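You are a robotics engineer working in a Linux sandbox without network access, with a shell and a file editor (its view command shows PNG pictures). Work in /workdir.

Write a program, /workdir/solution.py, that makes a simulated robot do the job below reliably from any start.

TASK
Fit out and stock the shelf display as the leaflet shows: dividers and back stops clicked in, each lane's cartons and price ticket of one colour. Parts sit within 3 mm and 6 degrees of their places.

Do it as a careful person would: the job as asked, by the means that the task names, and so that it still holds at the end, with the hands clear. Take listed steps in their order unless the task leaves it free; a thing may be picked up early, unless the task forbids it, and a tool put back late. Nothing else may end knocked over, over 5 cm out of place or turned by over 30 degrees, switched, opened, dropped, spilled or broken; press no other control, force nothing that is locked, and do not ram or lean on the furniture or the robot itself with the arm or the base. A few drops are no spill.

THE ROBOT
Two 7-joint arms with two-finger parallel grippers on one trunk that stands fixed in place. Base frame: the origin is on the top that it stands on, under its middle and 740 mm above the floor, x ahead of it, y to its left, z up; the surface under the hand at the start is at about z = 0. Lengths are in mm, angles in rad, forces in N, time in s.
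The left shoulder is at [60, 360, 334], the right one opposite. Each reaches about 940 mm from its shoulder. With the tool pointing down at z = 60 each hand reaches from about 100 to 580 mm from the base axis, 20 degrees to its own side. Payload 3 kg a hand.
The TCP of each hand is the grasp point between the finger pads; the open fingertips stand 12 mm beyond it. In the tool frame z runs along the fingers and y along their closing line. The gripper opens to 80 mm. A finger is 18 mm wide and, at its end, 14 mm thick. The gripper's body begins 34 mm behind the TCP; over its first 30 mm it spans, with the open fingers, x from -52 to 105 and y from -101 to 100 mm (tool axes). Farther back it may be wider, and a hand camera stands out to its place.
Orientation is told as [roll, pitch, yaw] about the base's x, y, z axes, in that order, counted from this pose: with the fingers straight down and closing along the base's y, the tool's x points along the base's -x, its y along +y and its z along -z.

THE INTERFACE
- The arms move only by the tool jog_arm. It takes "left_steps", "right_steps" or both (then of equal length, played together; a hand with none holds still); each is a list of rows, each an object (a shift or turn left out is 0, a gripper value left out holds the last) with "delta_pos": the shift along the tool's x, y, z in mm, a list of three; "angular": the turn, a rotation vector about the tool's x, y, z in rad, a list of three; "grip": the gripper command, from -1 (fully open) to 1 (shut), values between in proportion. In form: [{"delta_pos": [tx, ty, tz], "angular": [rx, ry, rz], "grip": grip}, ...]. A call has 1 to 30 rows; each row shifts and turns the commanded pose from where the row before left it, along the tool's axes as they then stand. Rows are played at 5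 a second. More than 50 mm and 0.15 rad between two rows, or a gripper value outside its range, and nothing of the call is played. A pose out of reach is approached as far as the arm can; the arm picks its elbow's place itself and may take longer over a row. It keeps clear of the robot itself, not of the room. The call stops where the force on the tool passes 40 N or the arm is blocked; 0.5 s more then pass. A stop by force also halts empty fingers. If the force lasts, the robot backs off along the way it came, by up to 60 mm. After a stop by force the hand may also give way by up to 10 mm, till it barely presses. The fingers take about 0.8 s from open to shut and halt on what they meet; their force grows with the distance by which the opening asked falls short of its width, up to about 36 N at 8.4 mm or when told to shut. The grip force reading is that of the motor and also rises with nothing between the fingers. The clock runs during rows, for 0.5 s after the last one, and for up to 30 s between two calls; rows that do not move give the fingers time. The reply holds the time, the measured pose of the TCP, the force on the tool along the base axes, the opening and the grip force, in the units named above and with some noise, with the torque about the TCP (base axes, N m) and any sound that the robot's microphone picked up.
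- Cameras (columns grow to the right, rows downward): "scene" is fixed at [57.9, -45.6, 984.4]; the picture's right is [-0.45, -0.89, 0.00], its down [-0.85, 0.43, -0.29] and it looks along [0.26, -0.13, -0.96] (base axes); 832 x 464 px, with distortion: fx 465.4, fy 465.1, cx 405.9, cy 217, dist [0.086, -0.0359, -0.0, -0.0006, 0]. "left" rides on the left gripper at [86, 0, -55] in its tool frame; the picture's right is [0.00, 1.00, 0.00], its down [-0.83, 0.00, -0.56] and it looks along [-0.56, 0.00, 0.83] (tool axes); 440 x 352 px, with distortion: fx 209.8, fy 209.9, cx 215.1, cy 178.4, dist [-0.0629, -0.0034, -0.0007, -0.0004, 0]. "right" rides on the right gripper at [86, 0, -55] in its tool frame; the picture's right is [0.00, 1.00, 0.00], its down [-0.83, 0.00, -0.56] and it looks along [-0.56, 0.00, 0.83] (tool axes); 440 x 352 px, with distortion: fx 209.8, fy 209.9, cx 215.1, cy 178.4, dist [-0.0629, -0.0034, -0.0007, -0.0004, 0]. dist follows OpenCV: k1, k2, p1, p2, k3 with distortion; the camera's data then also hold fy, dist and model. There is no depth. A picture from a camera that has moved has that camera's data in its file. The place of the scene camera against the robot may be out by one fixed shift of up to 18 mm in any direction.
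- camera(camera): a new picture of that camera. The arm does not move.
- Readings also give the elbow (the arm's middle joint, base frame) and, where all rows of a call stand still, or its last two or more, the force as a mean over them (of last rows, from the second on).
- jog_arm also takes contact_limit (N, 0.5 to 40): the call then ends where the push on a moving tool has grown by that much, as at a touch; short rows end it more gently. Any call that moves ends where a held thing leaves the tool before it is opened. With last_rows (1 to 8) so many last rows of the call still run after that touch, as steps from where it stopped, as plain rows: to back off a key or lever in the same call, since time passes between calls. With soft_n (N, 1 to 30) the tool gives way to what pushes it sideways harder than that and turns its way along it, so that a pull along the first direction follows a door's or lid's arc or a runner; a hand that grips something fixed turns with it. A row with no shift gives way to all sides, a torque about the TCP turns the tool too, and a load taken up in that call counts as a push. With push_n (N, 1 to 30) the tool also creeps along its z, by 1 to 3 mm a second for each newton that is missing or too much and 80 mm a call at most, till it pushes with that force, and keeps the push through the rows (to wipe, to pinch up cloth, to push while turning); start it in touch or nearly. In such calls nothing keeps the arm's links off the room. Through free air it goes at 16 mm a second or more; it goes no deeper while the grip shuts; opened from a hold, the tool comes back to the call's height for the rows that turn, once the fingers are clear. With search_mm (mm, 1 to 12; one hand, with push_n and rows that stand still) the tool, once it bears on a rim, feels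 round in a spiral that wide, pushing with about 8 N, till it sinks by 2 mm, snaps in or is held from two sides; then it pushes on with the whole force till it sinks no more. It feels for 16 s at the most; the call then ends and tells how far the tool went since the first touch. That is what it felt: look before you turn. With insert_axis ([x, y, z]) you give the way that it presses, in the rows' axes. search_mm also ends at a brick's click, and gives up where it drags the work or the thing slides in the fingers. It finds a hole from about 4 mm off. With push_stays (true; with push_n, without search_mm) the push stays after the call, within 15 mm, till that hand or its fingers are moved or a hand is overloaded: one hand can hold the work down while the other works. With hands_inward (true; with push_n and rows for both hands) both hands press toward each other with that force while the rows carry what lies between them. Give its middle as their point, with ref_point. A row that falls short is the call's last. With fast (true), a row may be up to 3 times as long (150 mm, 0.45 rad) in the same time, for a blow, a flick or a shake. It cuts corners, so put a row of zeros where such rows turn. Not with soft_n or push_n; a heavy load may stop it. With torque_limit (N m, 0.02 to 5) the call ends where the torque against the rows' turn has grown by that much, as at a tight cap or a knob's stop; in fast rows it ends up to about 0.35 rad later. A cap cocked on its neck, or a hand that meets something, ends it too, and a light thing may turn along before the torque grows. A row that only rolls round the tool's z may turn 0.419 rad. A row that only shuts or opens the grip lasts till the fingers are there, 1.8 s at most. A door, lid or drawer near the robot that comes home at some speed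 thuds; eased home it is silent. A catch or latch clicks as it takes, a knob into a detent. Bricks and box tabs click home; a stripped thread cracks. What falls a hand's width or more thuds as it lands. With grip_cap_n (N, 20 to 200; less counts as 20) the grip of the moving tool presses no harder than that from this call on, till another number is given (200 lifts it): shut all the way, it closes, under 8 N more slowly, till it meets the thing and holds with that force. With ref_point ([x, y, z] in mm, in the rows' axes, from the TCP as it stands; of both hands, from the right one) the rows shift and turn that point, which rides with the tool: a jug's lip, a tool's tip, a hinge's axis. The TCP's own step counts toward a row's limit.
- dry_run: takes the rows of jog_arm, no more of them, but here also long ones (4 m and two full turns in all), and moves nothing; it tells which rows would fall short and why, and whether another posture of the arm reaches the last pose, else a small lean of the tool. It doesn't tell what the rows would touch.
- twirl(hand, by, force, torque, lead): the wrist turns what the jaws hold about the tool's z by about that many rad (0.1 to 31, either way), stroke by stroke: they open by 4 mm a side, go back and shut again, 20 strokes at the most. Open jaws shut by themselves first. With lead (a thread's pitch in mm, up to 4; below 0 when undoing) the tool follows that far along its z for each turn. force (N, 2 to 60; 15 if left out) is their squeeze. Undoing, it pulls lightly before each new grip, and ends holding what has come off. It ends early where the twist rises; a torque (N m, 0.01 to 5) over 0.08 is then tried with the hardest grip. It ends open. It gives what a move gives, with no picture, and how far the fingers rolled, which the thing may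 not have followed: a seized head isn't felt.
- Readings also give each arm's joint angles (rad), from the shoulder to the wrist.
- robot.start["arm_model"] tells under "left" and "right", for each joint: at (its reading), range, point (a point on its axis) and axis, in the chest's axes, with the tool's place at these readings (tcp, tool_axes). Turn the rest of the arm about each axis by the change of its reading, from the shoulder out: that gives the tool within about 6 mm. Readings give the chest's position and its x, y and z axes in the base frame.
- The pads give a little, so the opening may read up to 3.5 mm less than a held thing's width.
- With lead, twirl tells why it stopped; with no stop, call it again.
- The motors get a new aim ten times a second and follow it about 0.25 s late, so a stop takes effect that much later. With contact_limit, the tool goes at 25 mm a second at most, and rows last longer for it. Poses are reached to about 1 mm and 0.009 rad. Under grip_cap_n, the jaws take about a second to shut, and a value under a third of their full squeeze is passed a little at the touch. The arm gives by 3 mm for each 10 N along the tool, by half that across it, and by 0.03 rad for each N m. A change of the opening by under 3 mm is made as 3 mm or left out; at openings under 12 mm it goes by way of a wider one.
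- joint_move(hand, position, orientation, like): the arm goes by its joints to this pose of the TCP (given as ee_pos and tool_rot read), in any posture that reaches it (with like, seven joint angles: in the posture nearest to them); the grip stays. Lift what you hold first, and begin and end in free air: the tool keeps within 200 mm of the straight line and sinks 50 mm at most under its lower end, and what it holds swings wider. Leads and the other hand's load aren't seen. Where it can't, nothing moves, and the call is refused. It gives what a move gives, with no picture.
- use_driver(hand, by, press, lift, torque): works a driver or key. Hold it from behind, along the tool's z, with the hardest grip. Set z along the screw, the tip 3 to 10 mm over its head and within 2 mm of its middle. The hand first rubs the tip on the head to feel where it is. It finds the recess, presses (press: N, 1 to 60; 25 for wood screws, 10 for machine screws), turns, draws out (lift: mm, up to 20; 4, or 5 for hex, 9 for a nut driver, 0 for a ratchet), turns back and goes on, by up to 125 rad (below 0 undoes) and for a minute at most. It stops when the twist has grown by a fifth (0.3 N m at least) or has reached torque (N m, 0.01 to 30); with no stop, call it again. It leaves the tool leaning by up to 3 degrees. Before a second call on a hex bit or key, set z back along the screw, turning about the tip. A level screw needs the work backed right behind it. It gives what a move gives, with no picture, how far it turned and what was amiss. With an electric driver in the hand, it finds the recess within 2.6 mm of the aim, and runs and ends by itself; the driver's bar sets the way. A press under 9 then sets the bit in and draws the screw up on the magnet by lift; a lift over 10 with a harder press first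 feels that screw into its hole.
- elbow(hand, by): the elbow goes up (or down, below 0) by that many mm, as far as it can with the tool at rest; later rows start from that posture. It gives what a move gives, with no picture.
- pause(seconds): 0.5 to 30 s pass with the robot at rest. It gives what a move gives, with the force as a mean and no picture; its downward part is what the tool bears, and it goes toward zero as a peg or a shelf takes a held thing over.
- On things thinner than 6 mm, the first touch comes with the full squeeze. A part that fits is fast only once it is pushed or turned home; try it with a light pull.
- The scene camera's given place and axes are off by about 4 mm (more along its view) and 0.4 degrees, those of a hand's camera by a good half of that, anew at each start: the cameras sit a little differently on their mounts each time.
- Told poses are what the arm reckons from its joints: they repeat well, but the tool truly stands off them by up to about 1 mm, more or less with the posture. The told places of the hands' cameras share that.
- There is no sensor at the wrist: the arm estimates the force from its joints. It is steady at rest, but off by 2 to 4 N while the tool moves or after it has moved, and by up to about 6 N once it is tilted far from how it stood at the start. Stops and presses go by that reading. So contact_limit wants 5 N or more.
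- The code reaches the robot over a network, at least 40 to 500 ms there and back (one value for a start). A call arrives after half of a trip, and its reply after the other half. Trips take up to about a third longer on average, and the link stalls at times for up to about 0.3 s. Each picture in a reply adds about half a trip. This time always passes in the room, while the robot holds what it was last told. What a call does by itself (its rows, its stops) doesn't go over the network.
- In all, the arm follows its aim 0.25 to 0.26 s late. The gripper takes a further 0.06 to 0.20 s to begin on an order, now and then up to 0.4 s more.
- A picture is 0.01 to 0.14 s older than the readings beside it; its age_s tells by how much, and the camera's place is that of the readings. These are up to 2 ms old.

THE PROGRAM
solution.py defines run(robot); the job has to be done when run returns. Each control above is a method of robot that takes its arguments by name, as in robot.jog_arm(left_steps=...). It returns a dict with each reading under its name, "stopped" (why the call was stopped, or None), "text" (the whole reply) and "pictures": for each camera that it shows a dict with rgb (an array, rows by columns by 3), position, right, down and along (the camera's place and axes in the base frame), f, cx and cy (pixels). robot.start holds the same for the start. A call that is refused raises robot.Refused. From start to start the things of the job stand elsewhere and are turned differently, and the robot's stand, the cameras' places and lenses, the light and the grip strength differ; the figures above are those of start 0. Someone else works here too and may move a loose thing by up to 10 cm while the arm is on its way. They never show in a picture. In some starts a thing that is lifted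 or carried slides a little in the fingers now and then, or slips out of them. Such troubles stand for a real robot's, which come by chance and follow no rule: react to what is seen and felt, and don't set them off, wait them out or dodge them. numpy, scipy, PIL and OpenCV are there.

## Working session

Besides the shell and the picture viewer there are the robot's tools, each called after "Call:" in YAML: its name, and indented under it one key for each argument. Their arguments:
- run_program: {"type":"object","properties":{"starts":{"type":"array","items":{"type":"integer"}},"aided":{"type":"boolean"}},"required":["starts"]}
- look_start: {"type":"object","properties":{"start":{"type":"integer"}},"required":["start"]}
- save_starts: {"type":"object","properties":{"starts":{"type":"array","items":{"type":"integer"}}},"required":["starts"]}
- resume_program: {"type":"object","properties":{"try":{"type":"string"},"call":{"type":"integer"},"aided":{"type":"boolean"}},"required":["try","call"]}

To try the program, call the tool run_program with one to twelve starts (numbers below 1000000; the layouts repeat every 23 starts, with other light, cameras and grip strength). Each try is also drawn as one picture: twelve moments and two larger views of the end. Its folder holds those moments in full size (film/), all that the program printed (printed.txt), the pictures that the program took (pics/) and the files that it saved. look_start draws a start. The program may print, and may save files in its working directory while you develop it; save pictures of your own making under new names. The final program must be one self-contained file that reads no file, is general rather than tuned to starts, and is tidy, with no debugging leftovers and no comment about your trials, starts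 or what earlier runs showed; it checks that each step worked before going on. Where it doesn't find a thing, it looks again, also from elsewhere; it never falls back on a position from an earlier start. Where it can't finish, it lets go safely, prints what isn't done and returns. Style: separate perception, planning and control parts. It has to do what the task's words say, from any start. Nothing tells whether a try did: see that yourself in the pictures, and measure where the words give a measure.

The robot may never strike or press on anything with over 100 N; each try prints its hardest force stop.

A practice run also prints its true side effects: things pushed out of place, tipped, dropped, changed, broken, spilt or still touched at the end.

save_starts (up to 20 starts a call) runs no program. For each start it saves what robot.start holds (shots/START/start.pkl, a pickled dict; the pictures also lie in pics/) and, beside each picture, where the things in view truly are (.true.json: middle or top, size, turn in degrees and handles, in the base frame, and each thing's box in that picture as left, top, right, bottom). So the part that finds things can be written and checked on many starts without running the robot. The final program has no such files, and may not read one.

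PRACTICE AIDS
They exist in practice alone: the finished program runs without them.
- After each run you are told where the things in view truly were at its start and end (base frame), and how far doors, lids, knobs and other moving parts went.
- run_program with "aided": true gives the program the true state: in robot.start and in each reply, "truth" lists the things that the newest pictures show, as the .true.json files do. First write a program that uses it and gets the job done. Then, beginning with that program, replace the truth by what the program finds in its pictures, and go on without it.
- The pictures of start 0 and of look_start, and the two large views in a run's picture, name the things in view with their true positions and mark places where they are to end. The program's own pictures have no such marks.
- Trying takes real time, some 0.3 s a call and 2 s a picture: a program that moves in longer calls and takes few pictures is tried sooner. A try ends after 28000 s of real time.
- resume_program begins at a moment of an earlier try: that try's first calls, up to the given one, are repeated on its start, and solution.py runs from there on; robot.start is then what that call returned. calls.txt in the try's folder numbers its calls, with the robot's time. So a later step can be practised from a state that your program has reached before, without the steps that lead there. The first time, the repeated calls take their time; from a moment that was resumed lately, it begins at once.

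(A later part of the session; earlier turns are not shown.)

View /tmp/v.png

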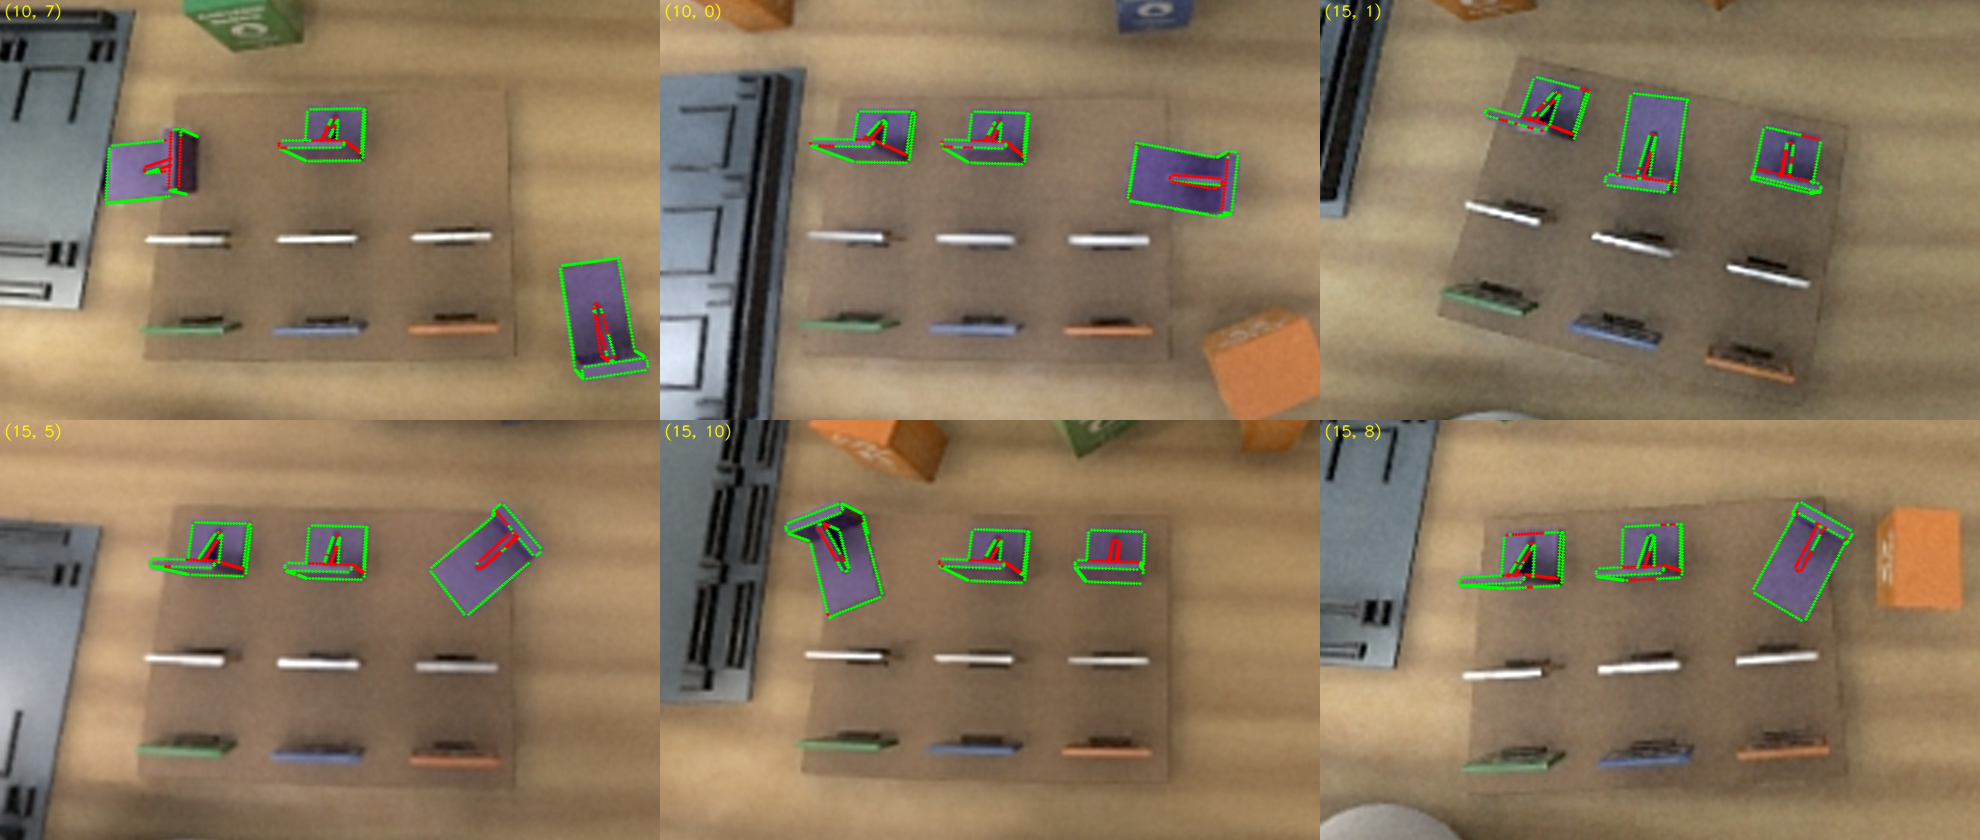

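```bash
cd /workdir; cat >> src/d_models.py <<'E'


@dataclass(eq=False)
class Seat:
    """A part's place in the base's frame; `lane` counts from the left, for parts that go by colour."""
    kind: Kind
    pose: np.ndarray
    lane: int = None

    def colour(self, lanes):
        return self.kind.colours[0] if self.lane is None else lanes[self.lane]


def lane_seats(kind, y):
    return [Seat(kind, pose(((lane - 1) * PITCH, y, PLATE)), lane if len(kind.colours) > 1 else None)
            for lane in (1, 0, 2)]


# The leaflet's steps. Within a step the middle lane comes first, which leaves the most room for the fingers.
STEPS = [[Seat(DIVIDER, pose((x * PITCH, 0, PLATE))) for x in (-1.5, -0.5, 0.5, 1.5)],
         lane_seats(STOP, 35.0), lane_seats(FENCE, -64.0), lane_seats(CARTON, -2.0), lane_seats(CARTON, -40.0),
         lane_seats(TICKET, -88.0), [Seat(HEADER, pose((0, 86.0, PLATE)))]]
E
cat > src/g_grasps.py <<'E'


# =============================================================================
# PLANNING: grasps, and how a hand gets to a part or to its place
# =============================================================================

TRAVEL_HEIGHT = TALLEST_PART + 32  # the lowest point of a travelling hand or load


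@dataclass(eq=False)
class Grasp:
    """The tool's pose in a part's frame. A firm grasp can push the part home."""
    tool: np.ndarray
    width: float
    cost: float = 0.0
    firm: bool = True


def pinches(axis, width, tip, leans, cost=0.0, firm=True):
    """Grasps with the fingertips at a point, leaning about their closing line by some degrees from upright."""
    found = []
    for lean, closing in itertools.product(np.radians(leans), (axis, -axis)):
        along = rot_of(lean * axis) @ -Z
        axes = np.column_stack([np.cross(closing, along), closing, along])
        found.append(Grasp(pose(np.array(tip) - FINGER_REACH * along, axes), width, cost + firm * abs(lean), firm))
    return found


def both_ways(*leans):
    return sorted({side * lean for lean in leans for side in (-1, 1)}, key=abs)


GRASPS = {
    DIVIDER: pinches(X, 7, (0, 9, 31), both_ways(0, 15, 30, 45)),
    STOP: pinches(Y, 4, (0, -14, 40), both_ways(0, 15, 30, 45)),
    FENCE: pinches(Y, 3, (0, 0, 21), both_ways(0, 15, 30, 45)) + pinches(Y, 3, (0, 0, 26), both_ways(0, 15, 30), 0.5),
    CARTON: pinches(X, 50, (0, 0, 63), both_ways(0, 15, 30, 45, 60)) + pinches(Y, 34, (0, 0, 63), both_ways(0, 15, 30, 45, 60)),
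    TICKET: pinches(X, 48, (0, 0, 16), both_ways(0, 7, 14, 22, 30)) + pinches(Y, 3, (0, 0, 16), both_ways(0, 15, 30)),
    HEADER: pinches(Y, 4, (0, 0, 103), both_ways(0, 15, 30, 45)),
}


@dataclass
class Access:
    """How a hand gets down to a grasp: tool poses from the travel height on, and postures for the first of them."""
    hand: str
    grasp: Grasp
    opening: float
    tools: list
    joints: np.ndarray
    costs: np.ndarray

    @property
    def cost(self):
        return self.costs[0]


def spaced(tools, step):
    """The poses along a chain of straight lines, at most `step` mm apart."""
    chain = [tools[0]]
    for tool in tools[1:]:
        distance, angle = apart(chain[-1], tool)
        count = max(1, int(np.ceil(max(distance / step, angle / 0.1))))
        chain += [between(chain[-1], tool, (k + 1) / count) for k in range(count)]
    return chain


class Station:
    """A pose at which a part is to be taken or left, with what stands round it."""

    def __init__(self, place, part, where, taking):
        self.part, self.where, self.taking = part, where, taking
        self.room = place.room()
        self.fine = self.room + place.things([part])
        self.coarse = self.room + place.things([part], fine=False)
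        self.high = place.room(over_parts=True)
        self.known = {}

    def finger_room(self, grasp):
        """The widest useful opening that fits there, and what the tightness costs; None if none fits."""
        tool = self.where @ grasp.tool
        if tool[2, 2] > -0.3 or PALM.at(tool).gap(self.fine) < 2.5:
            return None
        for play in (7, 5, 3.5, 2.5) if self.taking else (4, 2.5, 1.6):
            opening = min(grasp.width + 2 * play, FULL_OPENING)
            gap = finger_boxes(opening).at(tool).gap(self.fine)
            if gap > min(0.5 * play, 2.0) - (0 if self.taking else 1):
                return opening, 1.0 / play + np.exp(-PALM.at(tool).gap(self.fine) / 4)
        return None

    def ways_down(self, hand, grasp, opening):
        """Chains of tool poses: straight down, or else in from farther out than the arm's own foot."""
        tool = self.where @ grasp.tool
        body = hand_boxes(opening).at(tool) + self.part.kind.boxes.at(self.where)
        rise = TRAVEL_HEIGHT - body.corners()[..., 2].min()
        yield [shifted(tool, rise * Z), tool]
        outward = unit((tool[:3, 3] - SHOULDER[hand]) * (1, 1, 0))
        for low, out in ((0.5, 60), (0.3, 60), (0.5, 120), (0.3, 120), (0.5, -60)):
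            corner = shifted(tool, low * rise * Z)
            yield [shifted(tool, rise * Z + out * outward), shifted(corner, out * outward), corner, tool]

    def is_free(self, tools, grasp, opening):
        load = self.part.kind.boxes.at(inverse(grasp.tool))
        for tool in spaced(tools, 18)[:-1]:
            if PALM.at(tool).gap(self.fine) < 2.5 or finger_boxes(opening).at(tool).gap(self.fine) < 0:
                return False
            sideways = np.linalg.norm(tool[:2, 3] - tools[-1][:2, 3]) > 1
            if load.at(tool).gap(self.coarse if sideways else self.room) < (6 if sideways else 1):
                return False
        return True

    def access(self, hand, grasp):
        if (hand, grasp) not in self.known:
            self.known[hand, grasp] = self._access(hand, grasp)
        return self.known[hand, grasp]

    def _access(self, hand, grasp):
        if grasp not in self.known:
            self.known[grasp] = self.finger_room(grasp)
        if self.known[grasp] is None:
            return None
        opening, tightness = self.known[grasp]
        space = Space(hand, self.coarse, PARKED)
        if not len(space.rated_postures([self.where @ grasp.tool], near_work=True)[0]):
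            return None
        for tools in self.ways_down(hand, grasp, opening):
            joints, costs = space.rated_postures(spaced(tools, 45), near_work=True)
            if len(joints) and space.hand_room(tools) > 0 and self.is_free(tools, grasp, opening):
                return Access(hand, grasp, opening, tools, joints, costs + tightness + 0.2 * (len(tools) - 2))
        return None


def direct_plans(source, target, firm=True):
    """(cost, access to the part, access to its place) for each way to carry it there in one grasp."""
    kind = source.part.kind
    for grasp, hand in itertools.product(GRASPS[kind], HANDS):
        take = (grasp.firm or not firm) and source.access(hand, grasp)
        leave = take and target.access(hand, grasp)
        if leave:
            yield grasp.cost + take.cost + leave.cost, take, leave
E
python3 - <<'E'
p='/workdir/src/i_arms.py'; s=open(p).read()
s=s.replace("PARKED = np.array([0.0, -0.9, 0.0, 2.0, 0.0, 1.2, 0.0])\n","")
open(p,'w').write(s)
p='/workdir/src/f_motion.py'; s=open(p).read()
s=s.replace("JOINT_SWEEP = ","PARKED = np.array([0.0, -0.9, 0.0, 2.0, 0.0, 1.2, 0.0])\nJOINT_SWEEP = ")
open(p,'w').write(s)
p='/workdir/src/g_grasps.py'; s=open(p).read()
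s=s.replace(" and space.hand_room(tools) > 0","")
open(p,'w').write(s)
E
cat > /tmp/c.py <<'E'
exec(open('/workdir/dev/load.py').read())
import os
def lean(a): return round(float(np.degrees(np.arccos(-a.tools[-1][2,2]))))
for n in sorted(int(f[:-4]) for f in os.listdir('/workdir/dev/lay'))[int(sys.argv[1])::2]:
    W=layout(n); done=[]; out=[]; t=time.time()
    for step in STEPS:
        for seat in step:
            best=None; cand=[p for p in W.parts if p.kind is seat.kind and p.colour==seat.colour(W.lanes) and p not in done]; why=''
            for p in cand:
                src=Station(W,p,p.pose,True)
                for like in p.kind.likenesses:
                    tg=Station(W,p,W.base@seat.pose@like,False)
                    for c,a,b in direct_plans(src,tg):
                        if best is None or c<best[0]: best=(c,a,b,p)
            if best is None:
                p=cand[0]; src=Station(W,p,p.pose,True); tg=Station(W,p,W.base@seat.pose,False)
                out.append(f"{p.kind.name[0].upper()}!"+'/'.join(''.join(h[0] for h in HANDS if any(s.access(h,g) for g in GRASPS[p.kind])) for s in (src,tg)))
            else: c,a,b,p=best; out.append(f"{p.kind.name[0]}{a.hand[0]}{c:.0f}"+(f"<{lean(a)}" if lean(a) else '')+('*' if len(a.tools)+len(b.tools)>4 else ''))
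            p.pose=W.base@seat.pose; done.append(p)
    print(n,round(time.time()-t),' '.join(out))
E
export OMP_NUM_THREADS=1; python3 /tmp/c.py 0 > /tmp/o0 & python3 /tmp/c.py 1 > /tmp/o1; wait; cat /tmp/o0 /tmp/o1
```

```text
0 34 dl1 dl1<15 dr3<30 dl5* bl1 bl1<15 B!/lr fl2<15 fl3<15 fl5<30 cl1 cr1<15 cl1<15 cr2<45 C!lr/ C!lr/ tr4<30 tr6<30* tl4<30 hl1
2 30 dr1 dr1<15 dr2<15 dr5 bl2<15 bl3<30 B!/lr fl2 fr5<30 F!r/lr cr1<15 cr1<15 cl1 cr9<60* C!r/ C!lr/ tr8<30 tl5<30 T!l/l hr1
4 34 dl3 dl1 dl1 dr1 br2<15 br3<30 br2<30 F!r/ fr4<15 fr3<15 cr1<30 cr2<30 cr1<15 cr2<30 C!r/ C!r/ tr2<30 tr3<30 tr5<30 hl1<15
7 30 dr1 dr1<15 dr1<15 dr5 bl2<15 B!/lr B!/lr F!l/ fr4<30 F!r/l cr1<15 cr1<15 cl1<15 cl3<15* C!lr/ C!lr/ tr7<30 T!/lr T!l/l hr1
9 35 dl1 dl1 dl2 D!lr/r br3<45 B!/lr B!/lr F!r/ F!r/l F!r/ cr2<30 cr3<30 cr4<30 C!r/l C!r/ C!r/ T!r/ T!r/ T!r/ hl1<15/tmp/c.py:3: RuntimeWarning: invalid value encountered in arccos
  def lean(a): return round(float(np.degrees(np.arccos(-a.tools[-1][2,2]))))
Traceback (most recent call last):
  File "/tmp/c.py", line 18, in <module>
    else: c,a,b,p=best; out.append(f"{p.kind.name[0]}{a.hand[0]}{c:.0f}"+(f"<{lean(a)}" if lean(a) else '')+('*' if len(a.tools)+len(b.tools)>4 else ''))
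                                                                                           ~~~~^^^
  File "/tmp/c.py", line 3, in lean
    def lean(a): return round(float(np.degrees(np.arccos(-a.tools[-1][2,2]))))
                        ~~~~~^^^^^^^^^^^^^^^^^^^^^^^^^^^^^^^^^^^^^^^^^^^^^^^^^
ValueError: cannot convert float NaN to integer
/tmp/c.py:3: RuntimeWarning: invalid value encountered in arccos
  def lean(a): return round(float(np.degrees(np.arccos(-a.tools[-1][2,2]))))
Traceback (most recent call last):
  File "/tmp/c.py", line 18, in <module>
    else: c,a,b,p=best; out.append(f"{p.kind.name[0]}{a.hand[0]}{c:.0f}"+(f"<{lean(a)}" if lean(a) else '')+('*' if len(a.tools)+len(b.tools)>4 else ''))
                                                                                           ~~~~^^^
  File "/tmp/c.py", line 3, in lean
    def lean(a): return round(float(np.degrees(np.arccos(-a.tools[-1][2,2]))))
                        ~~~~~^^^^^^^^^^^^^^^^^^^^^^^^^^^^^^^^^^^^^^^^^^^^^^^^^
ValueError: cannot convert float NaN to integer
```

```bash
cd /workdir; cat > /tmp/b.py <<'E'
exec(open('/workdir/dev/load.py').read())
sp=Space('right',Boxes.spanning((-85,1500,-2500,2500,-100,0)),PARKED)
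for z in (35,70,130,185):
  for r in (150,170,190,210,230,250,270):
    row=[]
    for yaw in (0,90,180,270):
        T=pose((60+r,-360,z),rot_z(np.radians(yaw))@TOOL_DOWN); Q=postures('right',T,200,0.0)
        if len(Q):
            c=sp.clearance(Q,True); m=limit_margin(Q); ok=(m>.04)
            nat=ok&(np.abs(Q[:,2])<1.5)
            f=lambda k: '%4.0f'%c[k].max() if k.any() else '   -'
            row.append(f(nat)+f(ok)+f(m>0))
        else: row.append('   -   -   -')
    k=np.argmax(np.where(ok,c,-99)) if len(Q) else None
    print(z,r,' |'.join(row),Q[k] if k is not None else '')
E
python3 /tmp/b.py; python3 - <<'E'
import pickle
s=pickle.load(open('/workdir/shots/9/start.pkl','rb'))
print([j['range'] for j in s['arm_model']['right']['joints']] if 'joints' in s['arm_model']['right'] else s['arm_model']['right'])
E
```

```text
35 150  -28 -28 -28 | -26 -26 -26 |  42  42  42 | -26 -26 -26 [ 0.32  0.2  -0.03  2.95  2.65  0.01 -0.8 ]
35 170   -8  -8  -8 |  -6  -6  -6 |  62  62  62 |  -6  -6  -6 [-0.14  0.23 -0.06  2.88 -2.73 -0.04 -2.18]
35 190   12  12  12 |  14  14  14 |  82  82  82 |  14  14  14 [ 0.1   0.24  0.14  2.85  2.55 -0.06 -0.74]
35 210   32  32  32 |  34  34  34 | 102 102 102 |  34  34  34 [-0.01  0.28  0.18  2.76  2.7  -0.11 -0.97]
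35 230   52  52  52 |  54  54  54 | 122 122 122 |  54  54  54 [-0.07  0.31  0.21  2.7   2.7  -0.15 -1.  ]
35 250   72  72  72 |  74  74  74 | 141 141 141 |  74  74  74 [ 0.14  0.34 -0.31  2.65 -2.58 -0.19 -2.27]
35 270   92  92  92 |  93  93  93 | 152 152 152 |  93  93  93 [ 0.15  0.2   0.14  2.95  1.14 -0.03  0.72]
70 150  -18 -18 -18 | -18 -18 -18 |  14  14  19 | -18 -18 -18 [ 0.63  0.07 -0.8   2.96 -2.81 -0.15 -2.07]
70 170    0   0   0 |   0   0   0 |  44  44  48 |   0   0   0 [-2.69 -0.1   2.54  2.9  -2.82 -0.17 -2.04]
70 190   19  19  19 |  19  19  19 |  67  67  70 |  19  19  19 [-0.66  0.15  0.88  2.87  2.55 -0.21 -0.77]
70 210   38  38  38 |  39  39  39 |  89  89  91 |  39  39  39 [ 0.7   0.2  -0.94  2.84 -2.43 -0.25 -2.5 ]
70 230   57  57  57 |  58  58  58 | 110 110 112 |  58  58  58 [-0.38  0.21  0.51  2.72  2.74 -0.26 -1.06]
70 250   76  76  76 |  78  78  78 | 130 130 131 |  78  78  78 [ 0.32  0.24 -0.43  2.65 -2.79 -0.29 -2.01]
70 270   96  96  96 |  97  97  97 | 149 149 152 |  97  97  97 [ 0.62  0.32 -0.8   2.64 -2.43 -0.35 -2.41]
130 150  -21 -14 -14 | -14 -14 -14 |  10  10  15 | -14 -14 -14 [-2.3   0.3   2.51  2.99  2.71 -0.43 -0.94]
130 170    5   5   5 |   5   5   5 |  20  20  25 |   5   5   5 [-0.81 -0.22  0.67  2.92 -2.81 -0.42 -2.04]
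130 190   24  24  24 |  13  13  17 |  27  27  31 |  14  14  17 [-0.98 -0.18  0.85  2.85 -2.82 -0.42 -2.01]
130 210   34  34  36 |  16  16  17 |  34  34  36 |  15  15  17 [ 1.25 -0.15 -1.13  2.79  2.81 -0.44 -1.15]
130 230   48  48  48 |  24  24  24 |  48  48  48 |  24  24  24 [-1.52  0.35  1.75  2.79  2.42 -0.53 -0.68]
130 250   73  73  74 |  45  45  45 |  73  73  74 |  45  45  46 [ 1.88 -0.15 -1.78  2.66  2.82 -0.47 -1.17]
130 270  102 102 102 |  71  71  75 | 104 104 106 |  72  72  74 [-2.14 -0.17  2.05  2.6  -2.82 -0.49 -1.95]
185 150    -   -   - |   -   -   - |   -   -   - |   -   -   - 
185 170    -   -   - |   -   -   - |   -   -   - |   -   -   - 
185 190    -   -   - |   -   -   - |   -   -   - |   -   -   - 
185 210    -   -   - |   -   -   - |   -   -   - |   -   -   - 
185 230    -   -   - |   -   -   - |   -   -   - |   -   -   - 
185 250    -   -  33 |   -   -  33 |   -   -  33 |   -   - -30 [ 2.16  1.66 -1.83  3.04  1.32  1.69  0.7 ]
185 270  -16  51  51 | -14  50  50 | -17  51  51 | -32 -32  37 [ 2.18  1.32 -1.91  2.99  1.2   1.38  0.75]
{'at': [-1.53118, -0.26773, -0.01728, 2.5953, -0.00663, 0.81629, -1.54811], 'range': [[-2.86234, 2.86234], [-1.72788, 1.72788], [-2.86234, 2.86234], [0.10472, 3.03687], [-2.86234, 2.86234], [-0.57596, 3.12414], [-3.64774, 2.07694]], 'point': [[60.0, -360.0, 0.0], [60.0, -360.0, 0.0], [56.7, -276.4, 304.8], [58.4, -356.0, 326.6], [67.0, -691.7, 123.0], [67.0, -691.7, 123.0], [69.4, -779.5, 15.8]], 'axis': [[0.0, 0.0, 1.0], [0.9992, 0.0396, 0.0], [-0.0105, 0.2644, 0.9644], [0.9997, 0.0229, 0.0046], [0.0198, -0.7269, -0.6865], [0.9996, 0.0274, -0.0002], [-0.0002, 0.0021, -1.0]], 'slides': [False, False, False, False, False, False, False], 'tcp': [69.4, -779.3, -84.2], 'tool_axes': [[-1.0, -0.0048, 0.0002], [-0.0048, 1.0, 0.0021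], [-0.0002, 0.0021, -1.0]]}
```

```bash
cd /workdir; python3 - <<'E'
p='/workdir/src/g_grasps.py'; s=open(p).read()
a=s.index('class Station')
s=s[:a]+'''class Station:
    """A pose at which a part is to be taken or left, with what stands round it."""

    def __init__(self, place, part, where, taking):
        self.part, self.where, self.taking = part, where, taking
        self.room = place.room()
        self.fine = self.room + place.things([part])
        self.coarse = self.room + place.things([part], fine=False)
        self.spaces = {hand: Space(hand, self.coarse, PARKED) for hand in HANDS}
        self.finger_room = functools.cache(self._finger_room)
        self.least_cost = functools.cache(self._least_cost)
        self.access = functools.cache(self._access)

    def _finger_room(self, grasp):
        """The widest useful opening that fits there, and what the tightness costs."""
        tool = self.where @ grasp.tool
        palm_room = PALM.at(tool).gap(self.fine) if tool[2, 2] < -0.3 else 0
        if palm_room > 2:
            for play, room in ((7, 2), (5, 2), (3.5, 1.5), (2.5, 1)) if self.taking else ((4, 1.5), (2.5, 1), (1.6, 0)):
                opening = min(grasp.width + 2 * play, FULL_OPENING)
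                if finger_boxes(opening).at(tool).gap(self.fine) > room:
                    return opening, 1.0 / play + 1.5 * np.exp(-palm_room / 4)
        return None, np.inf

    def _least_cost(self, hand, grasp):
        tool, (opening, cost) = self.where @ grasp.tool, self.finger_room(grasp)
        if opening is None:
            return np.inf
        return cost + self.spaces[hand].rated_postures([tool], near_work=True)[1].min(initial=np.inf)

    def _ways_down(self, hand, grasp, opening):
        """Chains of tool poses: straight down, or else slanting in, as near the arm's own foot or at full stretch."""
        tool = self.where @ grasp.tool
        body = hand_boxes(opening) + self.part.kind.boxes.at(inverse(grasp.tool))
        outward = unit((tool[:3, 3] - SHOULDER[hand]) * (1, 1, 0))
        for out, lean in ((0, 0), (70, 0), (0, 0.35), (70, 0.35), (70, 0.7), (140, 0), (140, 0.5), (-70, 0)):
            top = moved(tool, np.concatenate([out * outward, lean * np.cross(outward, Z)]))
            top = shifted(top, (TRAVEL_HEIGHT - body.at(top).corners()[..., 2].min()) * Z)
            chains = [[top, shifted(tool, low * Z), tool] for low in (45, 65, 85, 110)] if out or lean else [[top, tool]]
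            tools = next((chain for chain in chains if self._is_free(chain, grasp, opening)), None)
            if tools:
                yield tools

    def _is_free(self, tools, grasp, opening):
        load = self.part.kind.boxes.at(inverse(grasp.tool))
        for tool in spaced(tools, 15)[-2::-1]:
            aside = np.linalg.norm(tool[:2, 3] - tools[-1][:2, 3]) > 1
            if (PALM.at(tool).gap(self.fine) < 2 + 6 * aside
                    or finger_boxes(opening).at(tool).gap(self.fine) < 6 * aside
                    or load.at(tool).gap(self.coarse if aside else self.room) < 1 + 5 * aside):
                return False
        return True

    def _access(self, hand, grasp):
        opening, tightness = self.finger_room(grasp)
        found = []
        for tools in self._ways_down(hand, grasp, opening) if self.least_cost(hand, grasp) < np.inf else ():
            joints, costs = self.spaces[hand].rated_postures(spaced(tools, 40), near_work=True)
            if len(joints):
                found.append(Access(hand, grasp, opening, tools, joints, costs + tightness + 0.3 * (len(tools) - 2)))
                if found[-1].cost < self.least_cost(hand, grasp) + 0.8:
                    break
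        return min(found, key=lambda access: access.cost, default=None)


@dataclass
class Carry:
    """A way to carry a part from one station to another in one grasp."""
    cost: float
    source: Station
    take: Access
    target: Station
    leave: Access


def best_carry(routes, firm=True, hand_costs=None, limit=np.inf):
    """The cheapest carry along any of the routes, which are given as (source, target, extra cost)."""
    options, best = [], None
    for source, target, extra in routes:
        for grasp, hand in itertools.product(GRASPS[source.part.kind], HANDS):
            own = extra + grasp.cost + (hand_costs[hand] if hand_costs else 0)
            if (grasp.firm or not firm) and target.finger_room(grasp)[0] and source.least_cost(hand, grasp) < limit:
                least = own + source.least_cost(hand, grasp) + target.least_cost(hand, grasp)
                options.append((least, own, source, target, hand, grasp))
    for least, own, source, target, hand, grasp in sorted(options, key=lambda option: option[0]):
        if least + 0.2 >= limit:
            break
        take = source.access(hand, grasp)
        leave = take and target.access(hand, grasp)
        if leave and own + take.cost + leave.cost < limit:
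            limit = own + take.cost + leave.cost
            best = Carry(limit, source, take, target, leave)
    return best
'''
s=s.replace("pinches(X, 50, (0, 0, 63), both_ways(0, 15, 30, 45, 60)) + pinches(Y, 34, (0, 0, 63), both_ways(0, 15, 30, 45, 60)),",
"""(pinches(X, 50, (0, 0, 60), both_ways(0, 15, 30, 45, 60)) + pinches(X, 50, (0, 0, 66), both_ways(0), 0.1)
             + pinches(X, 50, (0, 0, 68), both_ways(15), 0.1) + pinches(X, 50, (0, 0, 71), both_ways(30), 0.3)
             + pinches(Y, 34, (0, 0, 62), both_ways(0, 15, 30, 45, 60))),""")
open(p,'w').write(s)
p='/workdir/src/a_geometry.py'; s=open(p).read()
s=s.replace("import itertools\n","import functools\nimport itertools\n")
open(p,'w').write(s)
E
cat > /tmp/c.py <<'E'
exec(open('/workdir/dev/load.py').read())
import os
def lean(a): return round(float(np.degrees(np.arccos(min(1,-a.tools[-1][2,2])))))
def fl(a): return 'F' if abs(a.joints[0][4])>1.7 else '*' if len(a.tools)>2 else '.'
for n in sorted(int(f[:-4]) for f in os.listdir('/workdir/dev/lay'))[int(sys.argv[1])::2]:
    W=layout(n); done=[]; out=[]; t=time.time()
    for step in STEPS:
        for seat in step:
            cand=[p for p in W.parts if p.kind is seat.kind and p.colour==seat.colour(W.lanes) and p not in done]
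            routes=[]
            for p in cand:
                src=Station(W,p,p.pose,True)
                routes+=[(src,Station(W,p,W.base@seat.pose@like,False),.3*k) for k,like in enumerate(p.kind.likenesses)]
            b=best_carry(routes)
            if b is None:
                src,tg,_=routes[0]; p=src.part
                out.append(f"{p.kind.name[0].upper()}!"+'/'.join(''.join(h[0] for h in HANDS if any(s.access(h,g) for g in GRASPS[p.kind])) for s in (src,tg)))
            else: p=b.source.part; out.append(f"{p.kind.name[0]}{b.take.hand[0]}{b.cost:.0f}"+(fl(b.take)+fl(b.leave)).replace('..','')+(f"<{lean(b.leave)}" if lean(b.leave) else ''))
            p.pose=W.base@seat.pose; done.append(p)
    print(n,round(time.time()-t),' '.join(out))
E
export OMP_NUM_THREADS=1; python3 /tmp/c.py 0 > /tmp/o0 & python3 /tmp/c.py 1 > /tmp/o1; wait; cat /tmp/o0 /tmp/o1
```

```text
0 12 dl1 dl1 dl2.*<15 dl5.* bl1 bl2<15 B!/lr fl2 fl3<15 fl5*.<30 cl1 cr1<15 cl1<15 cr2<60 cl2<15 cr4<15 tr4<30 tr6*.<30 tl3.*<30 hl1
2 16 dr1 dr1<15 dr2<15 dr3<15 bl2<15 bl3<30 B!/lr fl2 fr5F.<15 fl5*.<30 cr1<15 cr1<15 cl1 cr8*F<60 cr6F.<15 cl2<15 tr7.F<30 tl5<30 T!l/lr hr1
4 15 dl3 dl1 dl1 dr1 br2<15 br3<30 br2<30 F!r/ fr4<15 fr3.*<30 cr2<15 cr5.*<15 cr1<15 cr2<30 cr5<15 cr2 tr2<30 tr4<30 tr4F.<14 hl1<15
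7 17 dr1 dr1<15 dr1<15 dr3<15 bl2<15 B!/lr B!/lr F!lr/ fr5F.<15 fl7**<30 cr2<15 cr1<15 cl1 cl3*.<15 cr2<15 cl1 tr7.F<30 T!r/lr T!l/lr hr1
9 22 dl1 dl1 dl2 dr7.F<15 br3<45 br8F* B!/lr fr6.F<15 fr6.F<15 fr9.F<30 cr2<30 cr4<15 cr4<15 cr3<30 C!r/l cr7.F<15 T!r/ T!r/ T!r/ hl2
12 8 dr1<15 dr1 dr1 dr1 bl1<15 bl1 B!/lr fl1 fl2 fl3<15 cl1<15 cr1<15 cl1 cr2 C!/lr cr2<15 T!l/lr tl3<22 tl3*.<14 hl1
17 34 dl4.*<30 dl2<15 dl1 dl1 br2<30 br5.*<30 br2<45 fr4<30 fr7.*<30 fr8FF<15 cr4.F<15 C!r/l cr2<15 cr7**<60 C!r/ cr4<15 tr5.F<22 T!r/ tr6<30 hl1<15
1 13 dr1 dl1 dl2<15 dl3 bl2<15 br4F.<15 B!/lr fr5F.<15 fr6F.<15 fr8F.<15 cl1 cr1 cl1 cr1<15 cr1<15 cr2<15 T!r/lr T!/lr tl4<30 hl1
3 9 dr1<15 dr1 dr1 dr4<15 bl1 bl2 bl2 fl2*. fr6F.<15 F!/lr cl2*.<30 cl1<15 cl1 cr5F.<15 cr2<15 cl1 tl4<30 tl4<22 tl2*.<22 hr1
5 29 dl4**<30 dl4F.<15 dr4.F<15 dr3 bl2 br8FF<15 B!/lr fr5F.<15 fr10FF F!/lr cl1 C!lr/l cl1 cr2<30 C!r/l cl1 tr5<30 T!/lr tl4<30 hl3
8 22 dl1 dl1 dl1<15 dl3<15 bl4*.<15 br4.*<30 B!/lr fr6.F<15 fr5<30 fr7FF<15 cr3<30 cr2<15 cl2<15 C!lr/lr C!r/lr cr7.F<15 tr9FF<7 tr8FF<14 T!r/ hl1
10 17 dl2.*<15 dl1 dl1 dl1 br2<15 br5<15 B!/lr fl4*.<15 fr4<30 F!lr/ cr2<30 cr4<15 cr1<15 cr3<30 C!r/l cr2<15 tr4.*<30 tr7FF<14 tr6*.<30 hl1<15
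15 29 dl6.*<30 D!lr/ dl2 dr11FF<15 br4.F<15 br4.F<15 br3<45 fr6.F<15 fr6.F<15 fr7.F<15 cr2<30 cr4.F<15 cr4<15 C!r/lr C!r/l cr7.F<15 T!r/ T!r/ T!r/ hl1<15
20 35 dl3*.<15 dl3<15 dr5.F<15 D!lr/ br3<30 br3<15 br7*.<30 fr8.F fr2<30 F!r/l cr4<45 cr2<15 C!r/l C!r/l cr4<15 C!r/ tr6.F<7 T!r/ tr10.F<22 hr2<30
```

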